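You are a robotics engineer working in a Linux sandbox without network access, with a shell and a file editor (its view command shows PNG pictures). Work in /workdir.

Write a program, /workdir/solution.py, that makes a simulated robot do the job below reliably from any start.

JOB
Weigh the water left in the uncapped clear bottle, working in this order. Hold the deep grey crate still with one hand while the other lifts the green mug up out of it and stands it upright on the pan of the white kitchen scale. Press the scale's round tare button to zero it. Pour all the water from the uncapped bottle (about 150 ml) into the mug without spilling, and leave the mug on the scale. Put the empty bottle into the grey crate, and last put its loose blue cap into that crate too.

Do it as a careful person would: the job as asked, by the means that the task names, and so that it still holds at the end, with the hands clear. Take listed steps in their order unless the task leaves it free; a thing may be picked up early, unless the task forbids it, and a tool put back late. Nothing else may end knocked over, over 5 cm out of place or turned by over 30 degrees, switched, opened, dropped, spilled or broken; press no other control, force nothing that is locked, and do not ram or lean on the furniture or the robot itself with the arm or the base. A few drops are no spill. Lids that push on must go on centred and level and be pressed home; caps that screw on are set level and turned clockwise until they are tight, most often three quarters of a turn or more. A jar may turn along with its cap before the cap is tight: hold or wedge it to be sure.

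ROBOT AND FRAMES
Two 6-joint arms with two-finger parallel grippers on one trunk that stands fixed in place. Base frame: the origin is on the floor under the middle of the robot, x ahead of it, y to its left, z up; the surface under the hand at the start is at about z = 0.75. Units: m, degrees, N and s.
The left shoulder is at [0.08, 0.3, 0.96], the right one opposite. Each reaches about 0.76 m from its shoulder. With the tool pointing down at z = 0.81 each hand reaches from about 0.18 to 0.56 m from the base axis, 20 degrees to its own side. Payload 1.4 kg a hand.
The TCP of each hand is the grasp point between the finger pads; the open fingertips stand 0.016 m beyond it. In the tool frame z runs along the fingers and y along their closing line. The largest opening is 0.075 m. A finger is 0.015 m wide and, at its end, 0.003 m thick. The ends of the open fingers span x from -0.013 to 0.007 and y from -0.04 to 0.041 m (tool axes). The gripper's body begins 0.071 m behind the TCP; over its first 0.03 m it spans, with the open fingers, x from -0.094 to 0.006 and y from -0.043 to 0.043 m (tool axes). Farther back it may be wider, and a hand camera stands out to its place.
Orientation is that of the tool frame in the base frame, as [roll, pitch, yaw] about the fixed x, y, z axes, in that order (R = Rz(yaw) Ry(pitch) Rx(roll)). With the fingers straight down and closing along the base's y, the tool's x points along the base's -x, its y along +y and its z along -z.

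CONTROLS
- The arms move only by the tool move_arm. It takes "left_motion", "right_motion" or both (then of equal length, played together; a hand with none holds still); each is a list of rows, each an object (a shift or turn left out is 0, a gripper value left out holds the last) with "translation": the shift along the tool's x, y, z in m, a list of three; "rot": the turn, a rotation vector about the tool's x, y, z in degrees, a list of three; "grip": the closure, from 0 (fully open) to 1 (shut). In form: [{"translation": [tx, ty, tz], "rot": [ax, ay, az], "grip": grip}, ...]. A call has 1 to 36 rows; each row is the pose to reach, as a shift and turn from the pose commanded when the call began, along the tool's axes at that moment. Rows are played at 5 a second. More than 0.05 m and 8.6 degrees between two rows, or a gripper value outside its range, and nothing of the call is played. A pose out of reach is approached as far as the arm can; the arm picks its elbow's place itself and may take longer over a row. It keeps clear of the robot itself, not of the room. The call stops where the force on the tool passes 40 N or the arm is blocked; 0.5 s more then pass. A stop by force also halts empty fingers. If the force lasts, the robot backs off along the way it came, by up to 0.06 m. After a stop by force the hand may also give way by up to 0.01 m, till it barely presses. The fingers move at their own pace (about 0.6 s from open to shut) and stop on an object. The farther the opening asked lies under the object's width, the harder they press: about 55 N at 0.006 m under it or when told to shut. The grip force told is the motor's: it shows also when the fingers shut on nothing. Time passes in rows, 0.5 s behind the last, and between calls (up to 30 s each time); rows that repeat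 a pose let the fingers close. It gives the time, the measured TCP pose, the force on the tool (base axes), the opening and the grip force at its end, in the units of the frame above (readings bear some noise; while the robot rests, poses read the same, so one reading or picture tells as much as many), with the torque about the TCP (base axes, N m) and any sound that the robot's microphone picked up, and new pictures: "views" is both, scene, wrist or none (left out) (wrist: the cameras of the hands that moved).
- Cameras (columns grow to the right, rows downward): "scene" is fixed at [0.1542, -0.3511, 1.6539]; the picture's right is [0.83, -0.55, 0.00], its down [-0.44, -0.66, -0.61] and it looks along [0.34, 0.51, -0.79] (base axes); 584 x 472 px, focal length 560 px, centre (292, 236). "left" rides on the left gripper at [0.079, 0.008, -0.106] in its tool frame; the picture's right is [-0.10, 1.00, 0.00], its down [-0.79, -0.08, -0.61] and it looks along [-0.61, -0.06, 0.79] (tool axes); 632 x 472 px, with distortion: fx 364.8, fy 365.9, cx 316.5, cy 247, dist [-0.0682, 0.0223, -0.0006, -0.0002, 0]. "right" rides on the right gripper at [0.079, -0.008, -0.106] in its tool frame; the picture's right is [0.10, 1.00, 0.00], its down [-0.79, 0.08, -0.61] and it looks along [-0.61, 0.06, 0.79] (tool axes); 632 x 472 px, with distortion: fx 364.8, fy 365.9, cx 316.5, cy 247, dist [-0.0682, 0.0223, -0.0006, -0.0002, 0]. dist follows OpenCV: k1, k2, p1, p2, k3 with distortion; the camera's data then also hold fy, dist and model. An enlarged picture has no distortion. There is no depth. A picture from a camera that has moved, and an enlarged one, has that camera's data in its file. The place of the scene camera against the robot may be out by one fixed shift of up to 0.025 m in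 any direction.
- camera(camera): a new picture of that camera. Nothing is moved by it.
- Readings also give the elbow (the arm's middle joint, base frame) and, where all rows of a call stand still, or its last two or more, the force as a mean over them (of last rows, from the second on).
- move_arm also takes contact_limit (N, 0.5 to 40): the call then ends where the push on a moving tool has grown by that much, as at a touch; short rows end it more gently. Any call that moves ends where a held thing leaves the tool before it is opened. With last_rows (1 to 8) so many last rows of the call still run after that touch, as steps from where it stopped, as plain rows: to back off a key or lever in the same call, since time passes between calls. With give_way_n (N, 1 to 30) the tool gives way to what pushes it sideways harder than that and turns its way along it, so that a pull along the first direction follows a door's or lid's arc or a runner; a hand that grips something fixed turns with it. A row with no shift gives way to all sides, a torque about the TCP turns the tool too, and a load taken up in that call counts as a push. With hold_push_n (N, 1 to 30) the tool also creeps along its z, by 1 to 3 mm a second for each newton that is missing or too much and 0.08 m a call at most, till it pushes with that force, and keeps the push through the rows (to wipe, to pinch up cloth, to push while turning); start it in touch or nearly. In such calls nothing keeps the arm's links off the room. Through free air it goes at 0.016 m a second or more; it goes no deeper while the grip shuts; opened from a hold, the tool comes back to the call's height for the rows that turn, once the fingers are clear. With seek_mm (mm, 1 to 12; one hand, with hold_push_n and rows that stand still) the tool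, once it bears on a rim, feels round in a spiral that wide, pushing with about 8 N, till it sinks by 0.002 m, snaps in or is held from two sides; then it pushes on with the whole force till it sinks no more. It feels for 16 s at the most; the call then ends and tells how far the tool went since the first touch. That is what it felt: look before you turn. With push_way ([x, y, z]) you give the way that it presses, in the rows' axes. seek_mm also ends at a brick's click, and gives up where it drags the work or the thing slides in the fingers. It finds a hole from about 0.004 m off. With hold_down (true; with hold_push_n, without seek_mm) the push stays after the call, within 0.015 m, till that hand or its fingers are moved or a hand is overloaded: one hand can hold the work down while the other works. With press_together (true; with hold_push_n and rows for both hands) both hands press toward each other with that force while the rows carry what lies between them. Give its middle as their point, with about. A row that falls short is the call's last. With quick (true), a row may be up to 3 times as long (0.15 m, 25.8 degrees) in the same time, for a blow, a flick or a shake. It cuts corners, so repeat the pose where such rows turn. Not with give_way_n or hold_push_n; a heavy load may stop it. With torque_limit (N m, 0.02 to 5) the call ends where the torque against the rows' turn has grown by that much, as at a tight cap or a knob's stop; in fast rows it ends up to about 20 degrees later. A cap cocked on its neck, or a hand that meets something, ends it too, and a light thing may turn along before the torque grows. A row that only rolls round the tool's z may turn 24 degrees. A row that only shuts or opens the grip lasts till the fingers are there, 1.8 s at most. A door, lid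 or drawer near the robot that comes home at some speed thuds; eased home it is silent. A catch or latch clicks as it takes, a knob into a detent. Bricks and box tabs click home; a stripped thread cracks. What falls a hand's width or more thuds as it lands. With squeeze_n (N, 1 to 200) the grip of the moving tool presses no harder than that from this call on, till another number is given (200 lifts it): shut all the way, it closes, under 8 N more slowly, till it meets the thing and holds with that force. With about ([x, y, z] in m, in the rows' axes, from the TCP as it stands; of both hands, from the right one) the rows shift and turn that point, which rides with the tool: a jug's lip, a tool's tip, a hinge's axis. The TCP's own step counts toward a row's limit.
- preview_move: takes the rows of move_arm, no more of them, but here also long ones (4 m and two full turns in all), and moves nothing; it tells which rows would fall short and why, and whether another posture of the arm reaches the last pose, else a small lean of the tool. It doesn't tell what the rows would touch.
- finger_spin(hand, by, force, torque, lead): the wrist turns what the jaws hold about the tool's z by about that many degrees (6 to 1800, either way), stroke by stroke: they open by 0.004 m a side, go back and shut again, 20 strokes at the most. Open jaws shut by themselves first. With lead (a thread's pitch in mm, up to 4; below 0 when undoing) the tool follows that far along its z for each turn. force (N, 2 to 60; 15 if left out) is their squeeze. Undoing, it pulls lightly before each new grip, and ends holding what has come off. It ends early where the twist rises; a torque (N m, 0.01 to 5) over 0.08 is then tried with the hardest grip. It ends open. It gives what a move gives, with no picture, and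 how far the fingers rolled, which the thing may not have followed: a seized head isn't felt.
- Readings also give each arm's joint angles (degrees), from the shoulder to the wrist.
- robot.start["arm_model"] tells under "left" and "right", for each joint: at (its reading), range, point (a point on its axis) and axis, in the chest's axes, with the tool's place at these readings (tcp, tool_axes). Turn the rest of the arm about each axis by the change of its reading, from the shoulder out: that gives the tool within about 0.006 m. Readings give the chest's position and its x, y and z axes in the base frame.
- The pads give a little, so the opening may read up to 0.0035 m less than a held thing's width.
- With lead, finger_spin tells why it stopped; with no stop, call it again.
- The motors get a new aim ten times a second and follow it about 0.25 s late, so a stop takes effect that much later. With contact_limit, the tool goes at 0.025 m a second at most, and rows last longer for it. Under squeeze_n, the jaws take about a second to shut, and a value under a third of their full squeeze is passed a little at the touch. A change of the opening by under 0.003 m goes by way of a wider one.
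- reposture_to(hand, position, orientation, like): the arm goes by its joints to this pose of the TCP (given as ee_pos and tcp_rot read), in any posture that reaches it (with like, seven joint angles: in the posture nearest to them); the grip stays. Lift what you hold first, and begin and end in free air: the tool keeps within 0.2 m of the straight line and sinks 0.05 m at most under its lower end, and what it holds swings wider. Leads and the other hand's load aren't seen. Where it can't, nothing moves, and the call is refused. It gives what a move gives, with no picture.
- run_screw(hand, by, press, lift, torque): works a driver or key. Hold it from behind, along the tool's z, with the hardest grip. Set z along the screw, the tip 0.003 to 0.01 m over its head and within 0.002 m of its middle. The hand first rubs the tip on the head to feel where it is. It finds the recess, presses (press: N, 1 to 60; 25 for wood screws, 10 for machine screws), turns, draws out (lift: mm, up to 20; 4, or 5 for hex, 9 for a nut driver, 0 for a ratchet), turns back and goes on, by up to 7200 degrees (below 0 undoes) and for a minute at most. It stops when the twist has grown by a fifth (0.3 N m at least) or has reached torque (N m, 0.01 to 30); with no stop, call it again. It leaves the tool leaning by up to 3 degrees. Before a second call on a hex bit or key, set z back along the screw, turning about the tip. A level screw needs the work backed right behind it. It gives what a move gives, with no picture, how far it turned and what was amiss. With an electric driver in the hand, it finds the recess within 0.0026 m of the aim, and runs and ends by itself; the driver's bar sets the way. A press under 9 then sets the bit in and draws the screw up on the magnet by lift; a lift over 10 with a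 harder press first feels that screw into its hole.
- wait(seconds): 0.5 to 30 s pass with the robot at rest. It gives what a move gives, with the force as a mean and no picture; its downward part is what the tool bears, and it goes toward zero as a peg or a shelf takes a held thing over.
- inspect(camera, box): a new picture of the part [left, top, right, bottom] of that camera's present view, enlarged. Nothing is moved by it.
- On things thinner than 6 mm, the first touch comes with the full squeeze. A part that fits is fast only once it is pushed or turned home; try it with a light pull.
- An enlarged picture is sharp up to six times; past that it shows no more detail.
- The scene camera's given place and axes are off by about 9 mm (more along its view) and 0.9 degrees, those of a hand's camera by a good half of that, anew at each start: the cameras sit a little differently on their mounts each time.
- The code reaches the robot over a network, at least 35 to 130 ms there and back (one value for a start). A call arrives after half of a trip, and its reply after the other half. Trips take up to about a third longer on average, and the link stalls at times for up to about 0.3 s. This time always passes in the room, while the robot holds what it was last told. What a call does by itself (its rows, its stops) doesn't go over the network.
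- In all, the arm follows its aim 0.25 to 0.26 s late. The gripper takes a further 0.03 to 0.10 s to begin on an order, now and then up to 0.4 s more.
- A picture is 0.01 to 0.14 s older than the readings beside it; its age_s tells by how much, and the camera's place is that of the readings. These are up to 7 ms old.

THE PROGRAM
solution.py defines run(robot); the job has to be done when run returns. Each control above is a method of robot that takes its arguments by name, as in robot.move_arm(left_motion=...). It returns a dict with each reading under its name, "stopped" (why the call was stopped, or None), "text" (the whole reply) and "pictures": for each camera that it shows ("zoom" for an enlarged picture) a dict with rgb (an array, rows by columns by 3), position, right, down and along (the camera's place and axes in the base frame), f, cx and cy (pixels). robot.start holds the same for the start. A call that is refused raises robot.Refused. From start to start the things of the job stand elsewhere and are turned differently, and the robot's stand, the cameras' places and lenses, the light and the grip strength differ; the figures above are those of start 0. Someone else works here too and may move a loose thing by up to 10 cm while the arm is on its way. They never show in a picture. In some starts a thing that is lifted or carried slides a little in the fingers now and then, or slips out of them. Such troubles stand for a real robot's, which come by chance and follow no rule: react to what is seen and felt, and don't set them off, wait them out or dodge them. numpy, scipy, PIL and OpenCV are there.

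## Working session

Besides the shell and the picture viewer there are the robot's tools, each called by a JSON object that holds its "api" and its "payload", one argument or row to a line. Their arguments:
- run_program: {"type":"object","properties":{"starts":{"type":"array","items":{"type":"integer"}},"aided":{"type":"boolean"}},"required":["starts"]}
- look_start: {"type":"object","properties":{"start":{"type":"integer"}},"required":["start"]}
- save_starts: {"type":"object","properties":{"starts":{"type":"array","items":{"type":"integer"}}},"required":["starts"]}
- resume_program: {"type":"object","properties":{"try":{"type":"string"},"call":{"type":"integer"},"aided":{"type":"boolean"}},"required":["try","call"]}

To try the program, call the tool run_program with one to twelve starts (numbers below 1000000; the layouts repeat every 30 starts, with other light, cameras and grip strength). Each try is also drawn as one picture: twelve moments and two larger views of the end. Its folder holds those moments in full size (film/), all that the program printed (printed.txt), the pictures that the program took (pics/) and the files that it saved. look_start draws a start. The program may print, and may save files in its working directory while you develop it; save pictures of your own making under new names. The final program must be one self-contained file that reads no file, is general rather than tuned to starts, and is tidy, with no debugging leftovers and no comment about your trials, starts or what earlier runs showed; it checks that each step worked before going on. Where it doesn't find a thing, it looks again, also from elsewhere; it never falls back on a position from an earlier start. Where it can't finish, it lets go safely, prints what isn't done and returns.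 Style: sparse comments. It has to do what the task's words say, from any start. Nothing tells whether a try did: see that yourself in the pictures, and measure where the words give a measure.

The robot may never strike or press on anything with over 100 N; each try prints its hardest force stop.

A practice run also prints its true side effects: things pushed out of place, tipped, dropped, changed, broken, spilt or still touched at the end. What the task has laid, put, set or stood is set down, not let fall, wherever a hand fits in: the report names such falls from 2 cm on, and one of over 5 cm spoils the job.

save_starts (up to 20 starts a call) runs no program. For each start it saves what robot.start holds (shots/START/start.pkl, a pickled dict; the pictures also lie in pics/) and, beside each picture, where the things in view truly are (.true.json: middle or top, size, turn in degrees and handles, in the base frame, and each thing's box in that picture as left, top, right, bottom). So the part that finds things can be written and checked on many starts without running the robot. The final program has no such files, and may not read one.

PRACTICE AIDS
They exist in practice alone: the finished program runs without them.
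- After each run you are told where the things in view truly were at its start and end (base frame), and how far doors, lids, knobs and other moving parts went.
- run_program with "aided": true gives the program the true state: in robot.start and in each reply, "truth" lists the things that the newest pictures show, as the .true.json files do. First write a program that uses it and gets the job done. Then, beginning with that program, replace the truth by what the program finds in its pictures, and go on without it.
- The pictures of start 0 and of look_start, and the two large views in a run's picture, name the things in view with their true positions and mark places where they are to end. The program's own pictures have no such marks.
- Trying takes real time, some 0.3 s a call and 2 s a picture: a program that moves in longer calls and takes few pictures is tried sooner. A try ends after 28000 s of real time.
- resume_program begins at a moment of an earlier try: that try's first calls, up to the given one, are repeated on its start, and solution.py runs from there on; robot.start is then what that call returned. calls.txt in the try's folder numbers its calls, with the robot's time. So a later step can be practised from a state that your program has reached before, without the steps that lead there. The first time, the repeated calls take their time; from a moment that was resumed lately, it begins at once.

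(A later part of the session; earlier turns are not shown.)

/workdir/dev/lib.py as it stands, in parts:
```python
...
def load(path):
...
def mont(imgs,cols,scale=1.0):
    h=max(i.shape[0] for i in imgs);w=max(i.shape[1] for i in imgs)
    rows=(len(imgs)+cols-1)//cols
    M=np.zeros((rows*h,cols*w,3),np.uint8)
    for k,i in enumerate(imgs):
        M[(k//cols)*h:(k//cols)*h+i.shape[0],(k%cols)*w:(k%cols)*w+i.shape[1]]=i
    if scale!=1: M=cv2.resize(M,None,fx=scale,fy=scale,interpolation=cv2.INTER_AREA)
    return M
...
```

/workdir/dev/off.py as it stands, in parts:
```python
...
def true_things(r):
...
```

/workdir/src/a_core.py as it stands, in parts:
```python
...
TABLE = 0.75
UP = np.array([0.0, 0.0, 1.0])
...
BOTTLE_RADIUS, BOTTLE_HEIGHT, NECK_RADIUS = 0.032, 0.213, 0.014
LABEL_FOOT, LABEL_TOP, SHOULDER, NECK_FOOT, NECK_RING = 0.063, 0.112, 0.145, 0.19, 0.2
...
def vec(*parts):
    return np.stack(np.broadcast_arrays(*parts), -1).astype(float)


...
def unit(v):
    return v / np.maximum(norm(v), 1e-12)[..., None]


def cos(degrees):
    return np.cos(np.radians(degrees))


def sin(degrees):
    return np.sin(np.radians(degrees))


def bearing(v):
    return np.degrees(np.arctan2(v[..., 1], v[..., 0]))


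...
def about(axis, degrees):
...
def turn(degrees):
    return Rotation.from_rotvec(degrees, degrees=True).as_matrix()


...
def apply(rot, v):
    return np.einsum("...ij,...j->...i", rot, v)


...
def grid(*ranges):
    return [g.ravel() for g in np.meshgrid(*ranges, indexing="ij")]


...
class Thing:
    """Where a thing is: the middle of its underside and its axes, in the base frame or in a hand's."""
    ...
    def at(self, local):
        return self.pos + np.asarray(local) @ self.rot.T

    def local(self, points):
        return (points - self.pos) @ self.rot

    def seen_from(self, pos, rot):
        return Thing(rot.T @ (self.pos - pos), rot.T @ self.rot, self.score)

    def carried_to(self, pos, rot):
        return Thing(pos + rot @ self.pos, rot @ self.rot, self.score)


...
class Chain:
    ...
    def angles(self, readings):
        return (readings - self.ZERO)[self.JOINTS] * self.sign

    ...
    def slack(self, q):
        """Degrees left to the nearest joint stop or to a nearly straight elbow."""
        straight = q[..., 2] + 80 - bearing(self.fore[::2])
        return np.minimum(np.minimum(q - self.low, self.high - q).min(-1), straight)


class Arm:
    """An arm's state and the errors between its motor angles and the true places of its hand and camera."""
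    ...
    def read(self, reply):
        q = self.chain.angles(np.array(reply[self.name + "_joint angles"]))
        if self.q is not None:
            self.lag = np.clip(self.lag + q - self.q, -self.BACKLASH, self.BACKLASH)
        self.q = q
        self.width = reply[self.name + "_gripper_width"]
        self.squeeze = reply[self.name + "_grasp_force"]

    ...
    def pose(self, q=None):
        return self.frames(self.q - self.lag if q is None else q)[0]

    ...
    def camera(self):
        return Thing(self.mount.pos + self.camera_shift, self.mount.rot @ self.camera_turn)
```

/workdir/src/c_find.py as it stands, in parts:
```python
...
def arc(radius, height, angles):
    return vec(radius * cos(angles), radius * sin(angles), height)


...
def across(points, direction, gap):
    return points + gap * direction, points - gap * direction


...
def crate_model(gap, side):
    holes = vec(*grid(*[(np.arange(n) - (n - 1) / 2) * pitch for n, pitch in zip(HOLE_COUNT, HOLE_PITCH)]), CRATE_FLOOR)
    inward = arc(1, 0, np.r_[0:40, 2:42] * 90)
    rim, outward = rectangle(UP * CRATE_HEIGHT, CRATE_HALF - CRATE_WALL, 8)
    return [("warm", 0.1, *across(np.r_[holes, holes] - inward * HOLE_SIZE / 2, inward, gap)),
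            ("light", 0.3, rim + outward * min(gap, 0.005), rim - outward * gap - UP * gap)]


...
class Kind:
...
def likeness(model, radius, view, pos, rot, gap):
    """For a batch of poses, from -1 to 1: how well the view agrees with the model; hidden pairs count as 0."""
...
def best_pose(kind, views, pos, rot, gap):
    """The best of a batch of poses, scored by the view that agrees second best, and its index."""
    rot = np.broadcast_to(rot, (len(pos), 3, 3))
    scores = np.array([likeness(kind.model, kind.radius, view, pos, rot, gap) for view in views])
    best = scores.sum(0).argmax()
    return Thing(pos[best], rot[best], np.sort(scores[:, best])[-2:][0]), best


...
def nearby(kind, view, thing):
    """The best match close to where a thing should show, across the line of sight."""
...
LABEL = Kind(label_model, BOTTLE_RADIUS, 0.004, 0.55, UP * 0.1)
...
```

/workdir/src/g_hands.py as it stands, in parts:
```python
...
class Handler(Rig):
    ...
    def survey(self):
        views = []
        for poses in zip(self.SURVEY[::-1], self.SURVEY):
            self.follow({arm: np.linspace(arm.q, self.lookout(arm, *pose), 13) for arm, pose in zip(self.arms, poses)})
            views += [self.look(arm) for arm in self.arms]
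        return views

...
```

View /workdir/pics/m.png

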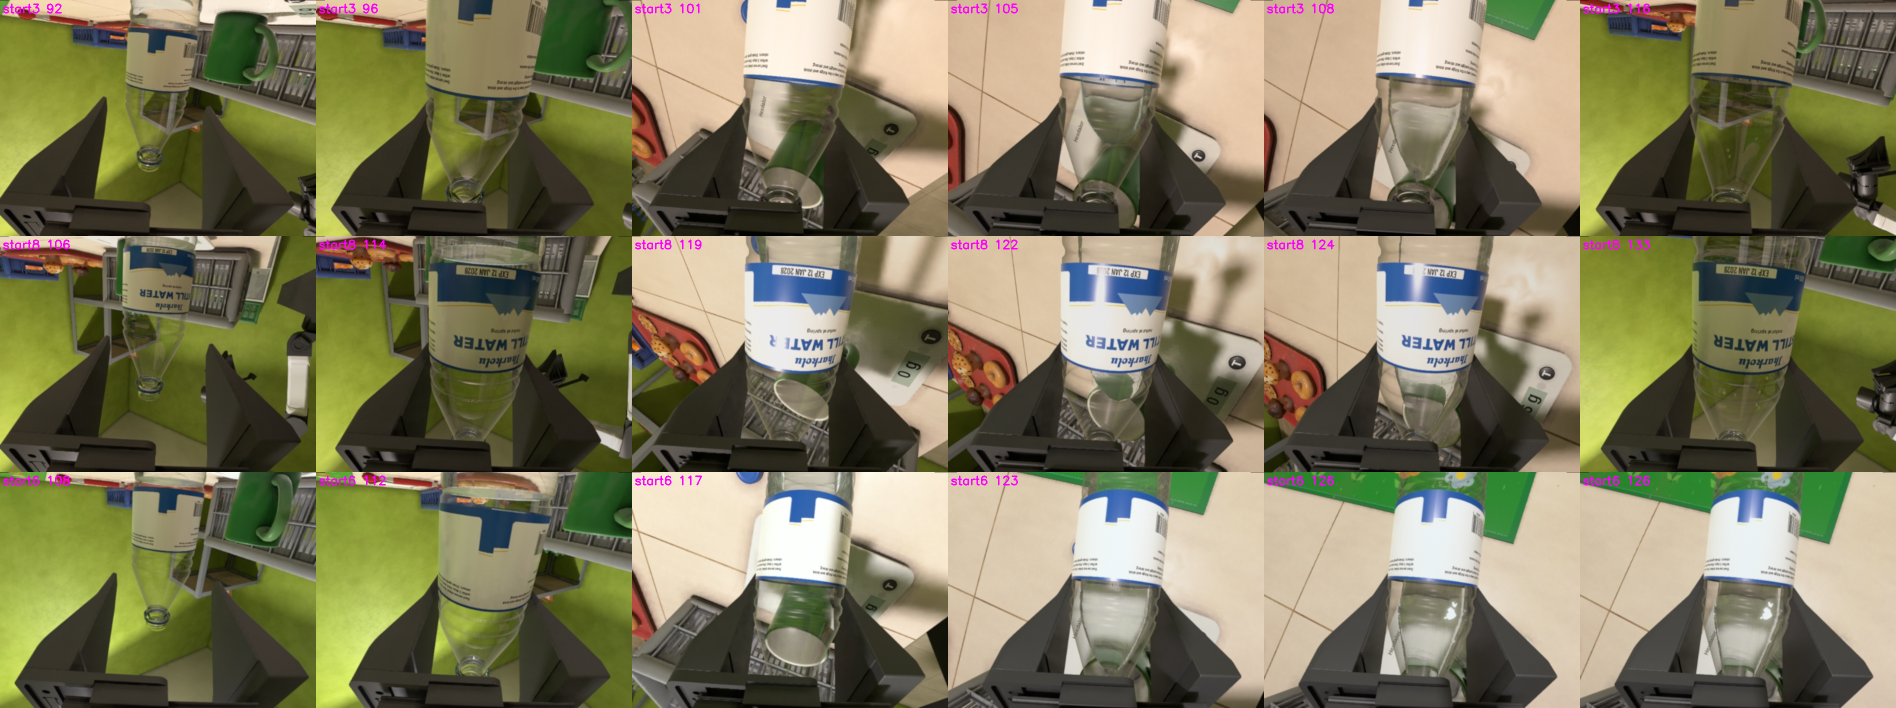

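```bash
cd /workdir; cat > dev/t15.py <<'EOF'
from dev.off import *
for run,a,b in (('runs/011_start8',112,134),('runs/011_start3',96,117),('runs/011_start6',112,130),('runs/011_start1',90,120)):
    L,arms,V=survey(run);print(run)
    for i in range(a,b):
        n,k,r=L[i]
        T={t['name']:t for t in r.get('truth') or []}
        s=''
        if 'water bottle' in T:
            t=T['water bottle'];s=str({k:v for k,v in t.items() if k not in('name','box','size','foot_top_z')})
        print(i,n,r.get('t'),len(k.get('right_motion',[])),s[:200], T.get('mug',{}).get('centre'))
EOF
python -m dev.t15 | cut -c1-260 | head -70; cat runs/011_start8/printed.txt | cut -c1-400
```

```text
runs/011_start8
112 move_arm 242.0 3 {'centre': [0.316, -0.203, 0.857], 'yaw': -51.0, 'tilt': 0} [0.442, -0.058, 0.815]
113 move_arm 244.0 7 {'centre': [0.313, -0.204, 0.901], 'yaw': -51.0, 'tilt': 1} [0.442, -0.058, 0.815]
114 camera None 0 {'centre': [0.313, -0.204, 0.901], 'yaw': -51.0, 'tilt': 1} [0.442, -0.058, 0.815]
115 move_arm 247.3 0 {'centre': [0.314, -0.204, 0.901], 'yaw': -52.0, 'tilt': 2} [0.442, -0.058, 0.815]
116 camera None 0 {'centre': [0.314, -0.204, 0.901], 'yaw': -52.0, 'tilt': 2} [0.442, -0.058, 0.815]
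117 move_arm 250.5 12 {'centre': [0.442, -0.14, 0.901], 'yaw': -45.0, 'tilt': 31} [0.442, -0.058, 0.815]
118 move_arm 254.1 15 {'centre': [0.445, -0.161, 0.889], 'yaw': -22.0, 'tilt': 66} [0.442, -0.058, 0.815]
119 camera None 0 {'centre': [0.445, -0.161, 0.889], 'yaw': -22.0, 'tilt': 66} [0.442, -0.058, 0.815]
120 move_arm 255.4 3 {'centre': [0.447, -0.162, 0.891], 'yaw': -22.0, 'tilt': 67} [0.442, -0.058, 0.815]
121 move_arm 259.1 15 {'centre': [0.45, -0.159, 0.909], 'yaw': -3.0, 'tilt': 83} [0.442, -0.058, 0.815]
122 camera None 0 {'centre': [0.45, -0.159, 0.909], 'yaw': -3.0, 'tilt': 83} [0.442, -0.058, 0.815]
123 move_arm 263.4 18 {'centre': [0.45, -0.154, 0.925], 'yaw': 8.0, 'tilt': 92} [0.442, -0.058, 0.815]
124 camera None 0 {'centre': [0.45, -0.154, 0.925], 'yaw': 8.0, 'tilt': 92} [0.442, -0.058, 0.815]
125 move_arm 264.8 3 {'centre': [0.449, -0.155, 0.926], 'yaw': 9.0, 'tilt': 93} [0.442, -0.058, 0.815]
126 move_arm 270.2 24 {'centre': [0.451, -0.132, 0.967], 'yaw': 33.0, 'tilt': 116} [0.442, -0.058, 0.815]
127 wait 273.8 0 {'centre': [0.451, -0.132, 0.967], 'yaw': 33.0, 'tilt': 116} [0.442, -0.058, 0.815]
128 move_arm 280.6 31 {'centre': [0.449, -0.14, 0.91], 'yaw': -42.0, 'tilt': 32} [0.442, -0.058, 0.815]
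129 move_arm 287.4 0 {'centre': [0.448, -0.14, 0.91], 'yaw': -42.0, 'tilt': 32} [0.442, -0.058, 0.815]
130 inspect None 0 {'centre': [0.448, -0.14, 0.91], 'yaw': -42.0, 'tilt': 32} [0.442, -0.058, 0.815]
131 move_arm 293.6 0 {'centre': [0.448, -0.141, 0.91], 'yaw': -42.0, 'tilt': 32} [0.442, -0.058, 0.815]
132 move_arm 297.4 15 {'centre': [0.467, -0.221, 0.911], 'yaw': -58.0, 'tilt': 11} [0.442, -0.058, 0.815]
133 camera None 0 {'centre': [0.467, -0.221, 0.911], 'yaw': -58.0, 'tilt': 11} [0.442, -0.058, 0.815]
runs/011_start3
96 camera None 0 {'centre': [0.458, -0.209, 0.861], 'yaw': 142.0, 'tilt': 2} [0.464, -0.046, 0.815]
97 move_arm 208.4 0 {'centre': [0.459, -0.209, 0.862], 'yaw': 142.0, 'tilt': 2} [0.464, -0.046, 0.815]
98 camera None 0 {'centre': [0.459, -0.209, 0.862], 'yaw': 142.0, 'tilt': 2} [0.464, -0.046, 0.815]
99 move_arm 215.2 20 {'centre': [0.505, -0.157, 0.877], 'yaw': -170.0, 'tilt': 31} [0.464, -0.046, 0.815]
100 move_arm 218.8 15 {'centre': [0.516, -0.186, 0.877], 'yaw': -165.0, 'tilt': 64} [0.464, -0.046, 0.815]
101 camera None 0 {'centre': [0.516, -0.186, 0.877], 'yaw': -165.0, 'tilt': 63} [0.464, -0.046, 0.815]
102 move_arm 220.2 3 {'centre': [0.518, -0.19, 0.88], 'yaw': -165.0, 'tilt': 64} [0.464, -0.046, 0.815]
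103 move_arm 223.8 15 {'centre': [0.518, -0.192, 0.906], 'yaw': -163.0, 'tilt': 79} [0.464, -0.046, 0.815]
104 inspect None 0 {'centre': [0.518, -0.192, 0.906], 'yaw': -163.0, 'tilt': 79} [0.464, -0.046, 0.815]
105 camera None 0 {'centre': [0.518, -0.192, 0.906], 'yaw': -163.0, 'tilt': 79} [0.464, -0.046, 0.815]
106 move_arm 228.4 18 {'centre': [0.517, -0.187, 0.928], 'yaw': -161.0, 'tilt': 89} [0.464, -0.046, 0.815]
107 inspect None 0 {'centre': [0.517, -0.186, 0.928], 'yaw': -161.0, 'tilt': 89} [0.464, -0.046, 0.815]
108 camera None 0 {'centre': [0.517, -0.186, 0.928], 'yaw': -161.0, 'tilt': 89} [0.464, -0.046, 0.815]
109 move_arm 234.2 24 {'centre': [0.512, -0.161, 0.984], 'yaw': -159.0, 'tilt': 113} [0.464, -0.046, 0.815]
110 inspect None 0 {'centre': [0.512, -0.161, 0.984], 'yaw': -159.0, 'tilt': 113} [0.464, -0.046, 0.815]
111 wait 237.9 0 {'centre': [0.512, -0.161, 0.984], 'yaw': -159.0, 'tilt': 113} [0.464, -0.046, 0.815]
112 move_arm 244.8 31 {'centre': [0.512, -0.156, 0.879], 'yaw': -170.0, 'tilt': 29} [0.464, -0.046, 0.815]
113 inspect None 0 {'centre': [0.512, -0.156, 0.879], 'yaw': -170.0, 'tilt': 29} [0.464, -0.046, 0.815]
114 move_arm 250.4 0 {'centre': [0.512, -0.156, 0.879], 'yaw': -170.0, 'tilt': 29} [0.464, -0.046, 0.815]
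115 move_arm 255.0 19 {'centre': [0.403, -0.221, 0.873], 'yaw': 151.0, 'tilt': 13} [0.464, -0.046, 0.815]
116 camera None 0 {'centre': [0.403, -0.221, 0.873], 'yaw': 151.0, 'tilt': 13} [0.464, -0.046, 0.815]
runs/011_start6
112 camera None 0 {'centre': [0.467, -0.259, 0.893], 'yaw': 123.0, 'tilt': 3} [0.47, -0.102, 0.815]
113 move_arm 227.6 0 {'centre': [0.468, -0.259, 0.893], 'yaw': 123.0, 'tilt': 3} [0.47, -0.102, 0.815]
114 camera None 0 {'centre': [0.468, -0.259, 0.893], 'yaw': 123.0, 'tilt': 3} [0.47, -0.102, 0.815]
115 move_arm 234.6 24 {'centre': [0.506, -0.184, 0.906], 'yaw': -175.0, 'tilt': 41} [0.47, -0.102, 0.815]
116 move_arm 238.2 15 {'centre': [0.513, -0.205, 0.88], 'yaw': -163.0, 'tilt': 50} [0.47, -0.102, 0.815]
117 camera None 0 {'centre': [0.513, -0.205, 0.88], 'yaw': -163.0, 'tilt': 50} [0.47, -0.102, 0.815]
118 move_arm 240.7 8 {'centre': [0.503, -0.19, 0.885], 'yaw': -167.0, 'tilt': 74} [0.47, -0.102, 0.815]
119 move_arm 242.1 4 {'centre': [0.508, -0.199, 0.884], 'yaw': -167.0, 'tilt': 73} [0.47, -0.102, 0.815]
120 move_arm 243.3 3 {'centre': [0.512, -0.204, 0.89], 'yaw': -167.0, 'tilt': 73} [0.47, -0.102, 0.815]
121 move_arm 244.6 3 {'centre': [0.513, -0.204, 0.896], 'yaw': -167.0, 'tilt': 73} [0.47, -0.102, 0.815]
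122 move_arm 248.3 15 {'centre': [0.512, -0.205, 0.917], 'yaw': -166.0, 'tilt': 88} [0.47, -0.102, 0.815]
123 camera None 0 {'centre': [0.512, -0.205, 0.917], 'yaw': -166.0, 'tilt': 88} [0.47, -0.102, 0.815]
124 move_arm 249.7 3 {'centre': [0.514, -0.204, 0.914], 'yaw': -166.0, 'tilt': 89} [0.47, -0.102, 0.815]
125 move_arm 253.9 18 {'centre': [0.513, -0.199, 0.934], 'yaw': -165.0, 'tilt': 100} [0.47, -0.102, 0.815]
126 camera None 0 {'centre': [0.513, -0.199, 0.934], 'yaw': -165.0, 'tilt': 100} [0.47, -0.102, 0.815]
127 move_arm 255.3 3 {'centre': [0.512, -0.199, 0.93], 'yaw': -165.0, 'tilt': 99} [0.47, -0.102, 0.815]
128 move_arm 259.8 24 {'centre': [0.508, -0.182, 0.961], 'yaw': -163.0, 'tilt': 119} [0.47, -0.102, 0.815]
129 wait 261.4 0 {'centre': [0.508, -0.182, 0.961], 'yaw': -163.0, 'tilt': 119} [0.47, -0.102, 0.815]
runs/011_start1
90 move_arm 195.2 0 {'centre': [0.467, -0.151, 0.856], 'yaw': 103.0, 'tilt': 0} [0.475, -0.018, 0.815]
91 inspect None 0 {'centre': [0.467, -0.151, 0.856], 'yaw': 103.0, 'tilt': 0} [0.475, -0.018, 0.815]
92 move_arm 196.7 3 {'centre': [0.467, -0.151, 0.856], 'yaw': 103.0, 'tilt': 0} [0.475, -0.018, 0.815]
93 move_arm 202.7 20 {'centre': [0.467, -0.151, 0.856], 'yaw': 103.0, 'tilt': 0} [0.475, -0.018, 0.815]
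94 camera None 0 {'centre': [0.467, -0.151, 0.856], 'yaw': 103.0, 'tilt': 0} [0.475, -0.018, 0.815]
Trouble: a move was stopped: left hand out of reach, approached as far as the arm can.
Done. The water weighs 128 g.
```

```bash
cd /workdir; cat > dev/t16.py <<'EOF'
from dev.off import *
for run in sorted(glob.glob('runs/011*')):
    L=load(run);s=L[0][2];arms={h:Arm(h,s) for h in('left','right')}
    for i,(n,k,r) in enumerate(L):
        ks=[x for x in r if 'reach' in x]
        if ks:
            print(run,i,{x:r[x] for x in ks},r['stopped'])
            for h,a in arms.items():
                if h+'_motion' in k:
                    q0=a.chain.angles(np.array(L[i-1][2].get(h+'_joint angles',L[i-2][2].get(h+'_joint angles'))));q=a.chain.angles(np.array(r[h+'_joint angles']))
                    print('  ',h,len(k[h+'_motion']),q0,q,a.chain.slack(q),a.chain.low,a.chain.high)
                    print(r['text'][:600])
EOF
python -m dev.t16 | cut -c1-400
```

```text
runs/011_start10 139 {'right hand out of reach, approached as far as the arm can': 'row 9 (row 9: joint 4 at its end (1 is at the shoulder); short by 0.01 m and 2.0 degrees)'} None
   right 12 [ 45.1  42.3  -6.4  67.  -68.8 105.7] [ 46.5  33.8 -17.5  86.7 -75.2 113.4] 1.2999999999999972 [-148.  -88.  -88.  -88.  -88. -118.] [173. 118.  85.  88.  88. 118.]
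t: 280.6
left_ee_pos: [0.2783, 0.3301, 1.0595]
left_tcp_rot: [178.2, 22.7, 149.0]
left_ft_force: [1.4, 0.4, 1.0]
left_moment: [0.03, -0.07, 0.0]
left_gripper_width: 0.0
left_grasp_force: 40.0
left_joint angles: [-10.9, -17.7, 0.0, 100.9, 78.4, 76.4, -39.4]
left_elbow: [0.0015, 0.2891, 1.2065]
right_ee_pos: [0.4454, -0.113, 1.0127]
right_tcp_rot: [146.0, 72.5, 97.8]
right_ft_force: [2.6, 3.6, 0.8]
right_moment: [0.05, 0.06, -0.02]
right_gripper_width: 0.0743
right_grasp_force: 0.0
right_joint angles: [46.5, 33.8, 0.0, 72.5, 86.7, 165.2, 113.4]
right_elbow: [0.1759, -0.1771, 1.1785]
right hand o
runs/011_start6 128 {'right hand out of reach, approached as far as the arm can': 'row 19 (row 19: joint 4 at its end (1 is at the shoulder); short by 0.003 m and 1.0 degrees)'} None
   right 24 [ 32.3  49.3 -24.7  68.6 -46.6 -72.8] [ 36.6  60.4 -38.1  87.  -65.1 -61.4] 1.0 [-148.  -88.  -88.  -88.  -88. -118.] [173. 118.  85.  88.  88. 118.]
t: 259.8
left_ee_pos: [0.3889, 0.0871, 1.0383]
left_tcp_rot: [-142.2, 14.8, 173.3]
left_ft_force: [-2.3, 1.3, -0.7]
left_moment: [0.04, -0.02, 0.03]
left_gripper_width: 0.0
left_grasp_force: 44.4
left_joint angles: [17.8, 15.1, 0.0, 81.8, 60.7, 55.8, 13.0]
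left_elbow: [0.1448, 0.2711, 1.2147]
right_ee_pos: [0.5151, -0.1695, 0.9567]
right_tcp_rot: [-163.4, -65.5, -80.2]
right_ft_force: [1.0, 0.0, 0.3]
right_moment: [0.08, 0.05, -0.01]
right_gripper_width: 0.0592
right_grasp_force: 27.3
right_joint angles: [36.6, 60.4, 0.0, 51.9, 87.0, 155.1, -61.4]
right_elbow: [0.26, -0.1511, 1.0945]
right han
runs/011_start8 62 {'left hand out of reach, approached as far as the arm can': 'row 32 (row 32: the arm would meet the other arm; short by 0.006 m and 2.0 degrees)'} None
   left 36 [-37.   24.2 -27.2  74.4  -7.5  83. ] [-39.2  28.5 -34.5  74.4   3.2 -58.6] 13.599999999999994 [-173.  -88.  -88.  -88.  -88. -118.] [148. 118.  85.  88.  88. 118.]
t: 130.8
left_ee_pos: [0.3915, -0.0071, 1.044]
left_tcp_rot: [-162.8, 13.6, -157.9]
left_ft_force: [6.9, -3.6, 3.2]
left_moment: [-0.06, -0.02, -0.06]
left_gripper_width: 0.0401
left_grasp_force: 0.0
left_joint angles: [39.2, 28.5, 0.0, 55.5, 74.4, 93.2, 58.6]
left_elbow: [0.1722, 0.2101, 1.1902]
left hand out of reach, approached as far as the arm can: row 32 (row 32: the arm would meet the other arm; short by 0.006 m and 2.0 degrees)
right_ee_pos: [0.3671, 0.0735, 0.8961]
right_tcp_rot: [-174.4, 62.5, -175.9]
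right_ft_force: [0.1, -1.2, 0.3]
right_moment: [0.38, 0.07, 0.2]
right_gripper_widt
```

```bash
cd /workdir; cat > dev/t15.py <<'EOF'
from dev.off import *
def true_bottle(r,arm,prior=None):
    t=[t for t in r['truth'] if t['name']=='water bottle'][0]
    pos,rot=arm.pose(arm.chain.angles(np.array(r['right_joint angles'])))
    a=np.arange(-60,60,.1);ax=(rot@vec(-cos(a),0,sin(a)).T).T
    e=abs(np.degrees(np.arccos(ax[:,2]))-t['tilt'])+abs(a-15)*.002
    ax=ax[e.argmin()]
    return np.array(t['centre']),ax,a[e.argmin()],t['tilt']
if __name__=='__main__':
  for run in sys.argv[1:]:
    L,arms,V=survey(run);print(run,open(run+'/printed.txt').read().strip()[-30:])
    mug=None
    for i,(n,k,r) in enumerate(L):
        if not r.get('truth'): continue
        T=true_things(r);mug=T.get('mug',mug)
        b=[t for t in r['truth'] if t['name']=='water bottle']
        if b and b[0].get('tilt',0)>70 and n=='move_arm':
            c,ax,a,tilt=true_bottle(r,arms[1]);h=unit(ax*[1,1,0]);down=unit(-UP+ax*ax[2])
            lip=c+ax*.1065+down*.012-mug.at(UP*.095)
            print('  ',i,r['t'],tilt,'a%.0f'%a,'fwd %.0f side %.0f up %.0f'%(lip@h*1000,lip@np.cross(UP,h)*1000,lip[2]*1000))
EOF
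python -m dev.t15 runs/011_start{8,3,6,1,2,5,10}
```

```text
runs/011_start8 
Done. The water weighs 128 g.
   121 259.1 83 a-14 fwd -9 side 14 up 47
   123 263.4 92 a-15 fwd -5 side 13 up 46
   125 264.8 93 a-14 fwd -6 side 15 up 45
   126 270.2 116 a-15 fwd 1 side 11 up 46
runs/011_start3 Done. The water weighs 154 g.
   103 223.8 79 a-29 fwd -48 side 17 up 52
   106 228.4 89 a-28 fwd -43 side 16 up 55
   109 234.2 113 a-28 fwd -30 side 12 up 68
runs/011_start6 e; put the cap into the crate.
   118 240.7 74 a-36 fwd 5 side 9 up 40
   119 242.1 73 a-37 fwd -5 side 7 up 41
   120 243.3 73 a-36 fwd -11 side 5 up 47
   121 244.6 73 a-36 fwd -11 side 4 up 53
   122 248.3 88 a-36 fwd -11 side 5 up 46
   124 249.7 89 a-36 fwd -10 side 3 up 41
   125 253.9 100 a-36 fwd -9 side 3 up 41
   127 255.3 99 a-36 fwd -8 side 4 up 39
   128 259.8 119 a-36 fwd -7 side 4 up 36
   130 265.1 119 a-36 fwd -6 side 4 up 36
   131 269.7 119 a-36 fwd -6 side 4 up 36
   133 276.7 119 a-36 fwd -6 side 5 up 36
   135 285.9 119 a-36 fwd -6 side 5 up 36
   136 286.7 119 a-36 fwd -6 side 5 up 36
   139 294.6 119 a-36 fwd -6 side 5 up 36
   140 299.3 119 a-36 fwd -5 side 5 up 36
   142 306.3 119 a-36 fwd -5 side 5 up 36
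   144 315.5 119 a-36 fwd -5 side 5 up 36
   145 316.3 119 a-36 fwd -5 side 5 up 36
   148 324.3 119 a-36 fwd -5 side 5 up 36
   149 328.9 119 a-36 fwd -5 side 5 up 35
   151 335.9 119 a-36 fwd -5 side 5 up 35
   153 345.0 119 a-36 fwd -5 side 5 up 35
   154 345.9 119 a-36 fwd -5 side 5 up 35
runs/011_start1 Done. The water weighs 155 g.
   104 227.7 76 a-9 fwd -11 side 5 up 28
   106 229.5 86 a-9 fwd -9 side -8 up 27
   107 230.7 85 a-9 fwd -10 side -2 up 23
   108 231.9 84 a-10 fwd -14 side -4 up 24
   109 235.6 100 a-10 fwd -20 side -2 up 12
   112 237.1 98 a-9 fwd -15 side 3 up 16
   113 241.3 107 a-10 fwd -20 side -2 up 27
   116 242.8 107 a-10 fwd -18 side 2 up 20
   117 248.3 129 a-10 fwd -21 side 2 up 19
runs/011_start2 Done. The water weighs 155 g.
   98 208.2 72 a-14 fwd -12 side 7 up 42
   100 209.6 74 a-14 fwd -15 side 4 up 47
   101 213.2 89 a-14 fwd -13 side 6 up 37
   104 217.8 100 a-14 fwd -12 side 3 up 43
   107 219.5 106 a-14 fwd -13 side -5 up 20
   108 220.7 105 a-14 fwd -10 side 0 up 17
   109 222.0 104 a-14 fwd -14 side 0 up 23
   110 223.2 104 a-14 fwd -14 side 1 up 25
   111 228.6 126 a-15 fwd -13 side -1 up 31
runs/011_start5 Done. The water weighs 155 g.
   98 213.1 75 a-15 fwd -14 side 2 up 37
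   100 214.4 79 a-15 fwd -16 side 1 up 35
   101 215.7 79 a-15 fwd -15 side 1 up 37
   102 219.3 95 a-15 fwd -16 side -1 up 30
   105 220.8 94 a-16 fwd -16 side -1 up 32
   106 222.1 94 a-16 fwd -16 side 1 up 28
   107 226.9 105 a-15 fwd -18 side -0 up 26
   110 232.7 127 a-15 fwd -16 side -1 up 25
runs/011_start10 
Done. The water weighs 155 g.
   103 213.0 72 a-18 fwd -9 side 8 up 38
   105 214.7 81 a-18 fwd -3 side -7 up 42
   106 215.8 80 a-18 fwd -6 side -6 up 40
   107 217.0 80 a-18 fwd -10 side -5 up 36
   108 220.6 96 a-17 fwd -13 side -4 up 19
   111 222.0 98 a-18 fwd -16 side -4 up 21
   112 223.2 98 a-18 fwd -16 side -6 up 24
   113 224.3 98 a-17 fwd -14 side -7 up 23
   114 225.5 97 a-18 fwd -13 side -2 up 18
   115 229.7 107 a-18 fwd -16 side -5 up 24
   118 235.3 130 a-18 fwd -16 side -8 up 30
```

```bash
cd /workdir; cat > dev/t17.py <<'EOF'
from dev.off import *
from dev.t15 import true_bottle
def imprint(view,bottle):
    """A model of the label's strongest edges as the view shows them."""
    height,angle=grid(np.arange(LABEL_FOOT-0.002,LABEL_TOP+0.003,0.001),bearing(bottle.local(view.camera.pos))+np.arange(-60,61,2))
    points=arc(BOTTLE_RADIUS,height,angle);ways=np.array([arc(1,0,angle+90),np.broadcast_to(UP,points.shape)])
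    def sample(p): return view.sample('warm',view.camera.local(bottle.at(p)))
    slope=sample(points+ways*.001)-sample(points-ways*.001)
    strength=np.nan_to_num(np.hypot(*slope))
    way=unit((slope[...,None]*ways).sum(0))
    return points,way,strength
def imprint2(view,bottle,n=12):
    height,angle=grid(np.arange(LABEL_FOOT-0.002,LABEL_TOP+0.003,0.0005),bearing(bottle.local(view.camera.pos))+np.arange(-60,60,1.5))
    points=arc(BOTTLE_RADIUS,height,angle);ways=np.array([arc(1,0,angle+90),np.broadcast_to(UP,points.shape)])
    def sample(p): return view.sample('light',view.camera.local(bottle.at(p)))
    slope=np.nan_to_num(sample(points+ways*.0007)-sample(points-ways*.0007))
    way=unit((slope[...,None]*ways).sum(0));strength=np.hypot(*slope).reshape(-1,80)
    peak=((strength==cv2.dilate(strength,np.ones((5,5))))&(strength>.2)).ravel()
    return Kind(lambda gap,side:[('light',.2,*across(points[peak],way[peak],gap))],0,0,0,0),peak.sum()
def track(kind,view,bottle):
    pos,rot=view.hand;pivot=bottle.local(pos)
    axis=bottle.rot[:,2];deep=np.cross(rot[:,1],axis)
    slide,depth,angle=grid(np.arange(-.044,.02,.002),np.arange(-.009,.01,.003),np.arange(-39,40,3))
    axes=turn(angle[:,None]*rot[:,1])@bottle.rot
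    places=pos+depth[:,None]*deep-apply(axes,pivot-slide[:,None]*UP)
    th,_=best_pose(kind,[view],places,axes,.0012)
    return refine2(kind,view,th,rot)
def refine2(kind,view,thing,rot):
    shifts=rot.T*.002;turns=np.array([rot[:,1]*2,thing.rot[:,2]*2,rot[:,2]*1]);pivot=thing.local(view.hand[0])
    moves=np.array(list(product((0,-1,1),repeat=6)))
    for size in (1,.5,.25):
        for _ in range(8):
            r=turn(size*moves[:,3:]@turns)@thing.rot
            p=thing.at(pivot)+size*moves[:,:3]@shifts-r@pivot
            thing,b=best_pose(kind,[view],p,r,.0008)
            if b==0: break
    return thing
def truepose(v):
    r=[x[2] for x in L[:v.i+1] if 'right_joint angles' in x[2]][-1]
    c,ax,a,tilt=true_bottle({**r,'truth':v.reply['truth']},v.arm)
    return c,ax,a,tilt
if __name__=='__main__':
  for run in sys.argv[1:]:
    L,arms,V=survey(run);V={v.i:v for v in V};a=arms[1]
    tr=[l.split() for l in open(run+'/trace.txt')]
    ids=[int(l[0]) for l in tr if l[1:3]==['check_load','bottle'] and l[3][:2] in('w5','w6')]
    h=max(int(l[0]) for l in tr if l[1:3]==['confirm','bottle'] and int(l[0])<ids[0]);g=[int(l[0]) for l in tr if l[1]=='take' and h<int(l[0])][0]
    T=nearby(LABEL,V[h],true_things(V[h].reply)['bottle'])
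    held=T.seen_from(*a.pose(a.chain.angles(np.array(L[g][2]['right_joint angles']))))
    for ref,th in((V[h],T),(V[ids[0]],held.carried_to(*V[ids[0]].hand))):
      kind,n=imprint2(ref,th);print(run,ref.i,n)
      for i in ids:
        v=V[i];t0=time.time();f=track(kind,v,held.carried_to(*v.hand));t=[t for t in v.reply['truth'] if t['name']=='water bottle'][0]
        print('   ',i,'true',t['tilt'],'fit %.1f'%f.lean,np.round((f.at(UP*.1065)-t['centre'])*1000),'s%.2f'%f.score,'%.1fs'%(time.time()-t0))
EOF
python -m dev.t17 runs/011_start{8,3,6,1,2,5,10}
```

```text
runs/011_start8 106 137
    114 true 1 fit 1.7 [3. 2. 3.] s0.75 0.2s
    119 true 66 fit 63.4 [3. 2. 4.] s0.57 0.2s
    122 true 83 fit 81.4 [2. 3. 1.] s0.73 0.2s
    124 true 92 fit 91.3 [ 3.  2. -1.] s0.74 0.2s
    133 true 11 fit 9.1 [ 5. -1. -1.] s0.67 0.1s
runs/011_start8 114 98
    114 true 1 fit 1.8 [2. 0. 1.] s0.98 0.0s
    119 true 66 fit 64.3 [2. 2. 1.] s0.81 0.1s
    122 true 83 fit 84.1 [2. 0. 1.] s0.84 0.1s
    124 true 92 fit 94.4 [ 3. -1. -0.] s0.86 0.1s
    133 true 11 fit 10.1 [ 4.  0. -1.] s0.86 0.1s
runs/011_start3 92 97
    96 true 2 fit 2.4 [ 1.  3. -1.] s0.70 0.1s
    101 true 63 fit 64.4 [ 2.  1. -4.] s0.63 0.1s
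    105 true 79 fit 80.2 [ 2.  1. -5.] s0.60 0.1s
    108 true 89 fit 89.9 [ 2.  0. -5.] s0.59 0.1s
    116 true 13 fit 12.5 [1. 3. 0.] s0.62 0.1s
runs/011_start3 96 84
    96 true 2 fit 2.7 [ 2.  2. 32.] s0.97 0.0s
    101 true 63 fit 62.0 [-8. 28. 15.] s0.57 0.0s
    105 true 79 fit 77.4 [-9. 32.  5.] s0.58 0.0s
    108 true 89 fit 86.7 [-9. 33.  0.] s0.55 0.0s
    116 true 13 fit 13.0 [-4. -3. 32.] s0.67 0.0s
runs/011_start6 108 99
    112 true 3 fit 1.0 [1. 2. 1.] s0.64 0.1s
    117 true 50 fit 52.8 [ 0.  1. -2.] s0.73 0.1s
    123 true 88 fit 88.6 [ 1. -1.  1.] s0.68 0.1s
    126 true 100 fit 100.8 [ 1. -1.  2.] s0.63 0.1s
runs/011_start6 112 71
    112 true 3 fit 3.1 [ 1. -1. -1.] s0.97 0.0s
    117 true 50 fit 49.3 [-2.  0.  2.] s0.72 0.1s
    123 true 88 fit 90.0 [ 0. -2. -2.] s0.60 0.1s
    126 true 100 fit 102.7 [ 1. -3. -2.] s0.55 0.1s
runs/011_start1 94 102
    100 true 3 fit 2.2 [2. 3. 0.] s0.70 0.1s
    105 true 76 fit 78.4 [ 0. -0. -2.] s0.56 0.1s
    111 true 100 fit 99.6 [-1. -0. -1.] s0.71 0.1s
    115 true 107 fit 107.6 [-0. -0. -2.] s0.68 0.1s
    124 true 5 fit 7.0 [ 3.  2. -1.] s0.70 0.1s
runs/011_start1 100 79
    100 true 3 fit 2.9 [ 2. -2. -1.] s0.98 0.0s
    105 true 76 fit 74.2 [ 1. -1.  3.] s0.71 0.0s
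    111 true 100 fit 101.4 [ 1. -0.  1.] s0.80 0.0s
    115 true 107 fit 108.4 [0. 0. 1.] s0.80 0.0s
    124 true 5 fit 5.1 [ 2. -1.  0.] s0.88 0.0s
runs/011_start2 88 135
    94 true 3 fit 3.6 [2. 1. 1.] s0.61 0.1s
    99 true 72 fit 70.8 [ 1.  1. -1.] s0.60 0.1s
    103 true 89 fit 88.5 [ 1.  0. -1.] s0.62 0.1s
    106 true 100 fit 98.9 [ 2.  0. -3.] s0.63 0.1s
    118 true 2 fit 1.8 [-2.  1.  2.] s0.59 0.1s
runs/011_start2 94 113
    94 true 3 fit 3.2 [1. 2. 0.] s0.97 0.0s
    99 true 72 fit 72.4 [ 1. -0. -3.] s0.74 0.1s
    103 true 89 fit 88.1 [ 1. -1. -2.] s0.80 0.1s
    106 true 100 fit 99.7 [ 2. -1. -3.] s0.79 0.1s
    118 true 2 fit 1.6 [1. 0. 2.] s0.88 0.1s
runs/011_start5 90 82
    94 true 3 fit 4.2 [-2.  2. -1.] s0.58 0.1s
    99 true 75 fit 72.9 [ 0.  1. -1.] s0.53 0.0s
    104 true 95 fit 89.9 [-0.  2. -2.] s0.59 0.1s
    109 true 105 fit 98.8 [-0.  3. -2.] s0.57 0.0s
    117 true 3 fit 2.9 [1. 1. 4.] s0.57 0.0s
runs/011_start5 94 63
    94 true 3 fit 2.7 [-0.  1.  1.] s0.98 0.0s
    99 true 75 fit 76.5 [ 1.  1. -2.] s0.74 0.0s
    104 true 95 fit 92.2 [-0.  1. -0.] s0.94 0.0s
    109 true 105 fit 104.1 [-0.  0. -1.] s0.94 0.0s
    117 true 3 fit 1.9 [1. 2. 2.] s0.92 0.0s
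runs/011_start10 93 150
    99 true 4 fit 3.7 [ 0. -2.  1.] s0.63 0.1s
    104 true 72 fit 73.5 [ 3. -1. -3.] s0.54 0.1s
    110 true 96 fit 95.4 [ 2. -2. -2.] s0.59 0.1s
    117 true 107 fit 106.8 [ 3. -1. -3.] s0.64 0.1s
    126 true 5 fit 2.5 [ 3. -1.  0.] s0.69 0.1s
runs/011_start10 99 116
    99 true 4 fit 4.0 [ 0. -1. -0.] s0.98 0.0s
    104 true 72 fit 74.0 [ 3. -3. -3.] s0.78 0.0s
    110 true 96 fit 96.1 [ 2. -2. -3.] s0.81 0.1s
    117 true 107 fit 106.4 [ 2. -1. -1.] s0.84 0.1s
    126 true 5 fit 2.8 [ 1. -2. -1.] s0.94 0.1s
```

```bash
cd /workdir; cut -c1-200 runs/011_start17/trace.txt; cat > dev/t18.py <<'EOF'
from dev.off import *
for run in sys.argv[1:]:
    L,arms,V=survey(run);V=[v for v in V if not v.zoom]
    T=[t for n,k,r in L for t in r.get('truth') or [] if t['name']=='spare crate'][0]
    c=T.get('centre',T.get('top'));cr=Thing(vec(*c[:2],TABLE),about('z',float(T['yaw'])))
    out=[]
    for v in V:
        if v.arm.name=='left' and (v.i<32 or run[-2:]=='17'):
            s=[likeness(lambda g,s,j=j:crate_model(g,s)[j:j+1],0,v,cr.pos[None],cr.rot[None],.002)[0] for j in(0,1)]
            out.append('%d:%.2f/%.2f'%(v.i,*s))
    print(run,T['yaw'],' '.join(out))
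EOF
python -m dev.t18 runs/011_start{17,3,6,8}
```

```text
31 spot crate True [559, 179, 750] s0.35 n10
31 spot scale True [528, -111, 750] s0.61 n20 err[-2, -1, 0]
31 spot mug True [531, 151, 762] s0.62 n10 err[0, 1, 0]
31 spot bottle True [426, -254, 750] s0.67 n10 err[-1, -3, 0]
31 spot cap True [656, -231, 750] s0.74 n10 err[-4, -1, 0]
32 choose right crate_rim h90 t55 [-194, -48, 161]
36 take w9.7 f31.3
37 FAILURE in choose the left hand has no way to the mug
43 FAILURE in find the crate is not to be seen
44 FAILURE in find the crate is not to be seen
45 FAILURE in find the crate is not to be seen
runs/011_start17 0.0 3:0.17/0.34 6:0.18/0.41 9:0.17/0.50 12:0.03/0.17 15:0.46/0.39 18:0.39/0.32 21:0.18/0.37 24:0.17/0.62 27:0.26/0.25 30:0.31/0.53
runs/011_start3 0.0 3:0.15/0.24 6:0.28/0.07 9:0.15/0.32 12:-0.01/0.05 15:0.28/0.33 18:0.21/0.29 21:0.13/0.40 24:0.17/0.43 27:0.36/0.40 30:0.23/0.43
runs/011_start6 0.0 3:0.06/0.03 6:0.17/0.20 9:0.10/0.34 12:0.07/0.09 15:0.34/0.31 18:0.12/0.13 21:0.16/0.30 24:0.15/0.50 27:0.39/0.30 30:0.16/0.39
runs/011_start8 -1.0 3:0.13/0.22 6:0.28/0.18 9:0.13/0.23 12:0.04/0.17 15:0.37/0.35 18:0.21/0.20 21:0.21/0.35 24:0.26/0.37 27:0.42/0.31 30:0.31/0.47
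```

```bash
cd /workdir; python -m dev.views runs/011_start17 40 75 4 .6; cat runs/011_start17/printed.txt
```

```text
Trouble: the left hand has no way to the mug.
Trouble: the crate is not to be seen.
Trouble: the crate is not to be seen.
Trouble: the crate is not to be seen.
Not done: stand the mug on the scale; zero the scale; pour the water; put the bottle into the crate; put the cap into the crate.Traceback (most recent call last):
  File "<frozen runpy>", line 203, in _run_module_as_main
  File "<frozen runpy>", line 88, in _run_code
  File "/workdir/dev/views.py", line 5, in <module>
    cv2.imwrite('pics/m.png',mont(I,int(sys.argv[4]) if len(sys.argv)>4 else 3,float(sys.argv[5]) if len(sys.argv)>5 else .6));print(len(I))
                             ~~~~^^^^^^^^^^^^^^^^^^^^^^^^^^^^^^^^^^^^^^^^^^^^^^^^^^^^^^^^^^^^^^^^^^^^^^^^^^^^^^^^^^^^^^^^^^^^
  File "/workdir/dev/lib.py", line 14, in mont
    h=max(i.shape[0] for i in imgs);w=max(i.shape[1] for i in imgs)
ValueError: max() iterable argument is empty
```

View /workdir/pics/m.png

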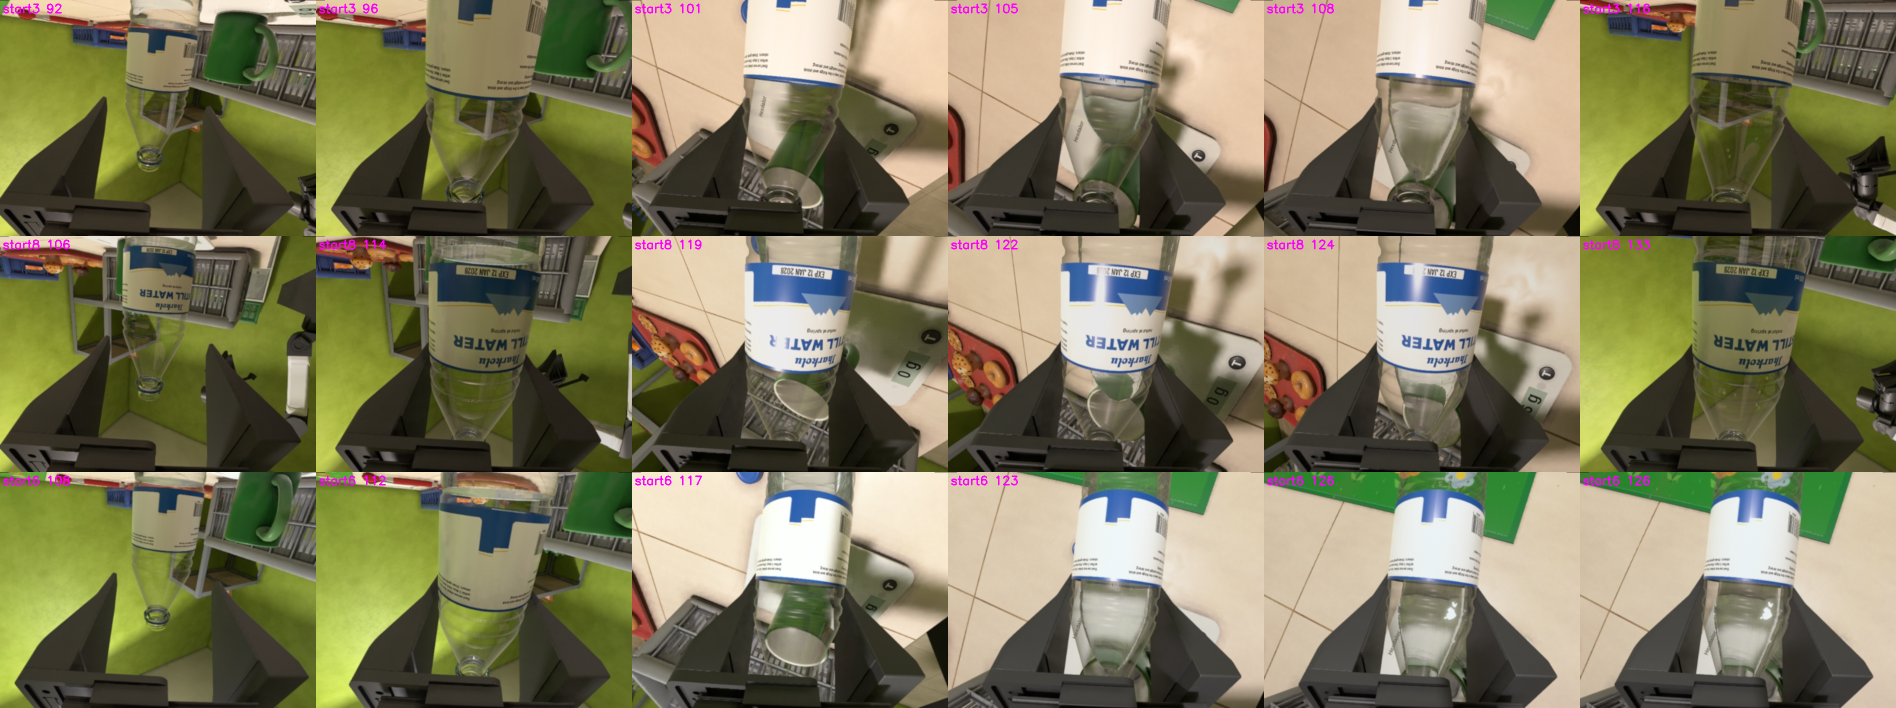

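```bash
cd /workdir; cat > dev/t19.py <<'EOF'
from dev.off import *
I=[]
for run,ids in (('runs/011_start17',(15,30)),('runs/011_start6',(24,27))):
    L,arms,V=survey(run);V={v.i:v for v in V}
    for i in ids: I.append(lab(V[i].rgb,i))
cv2.imwrite('pics/m.png',mont(I,2,1))
EOF
python -m dev.t19
```

```text
(no output)
```

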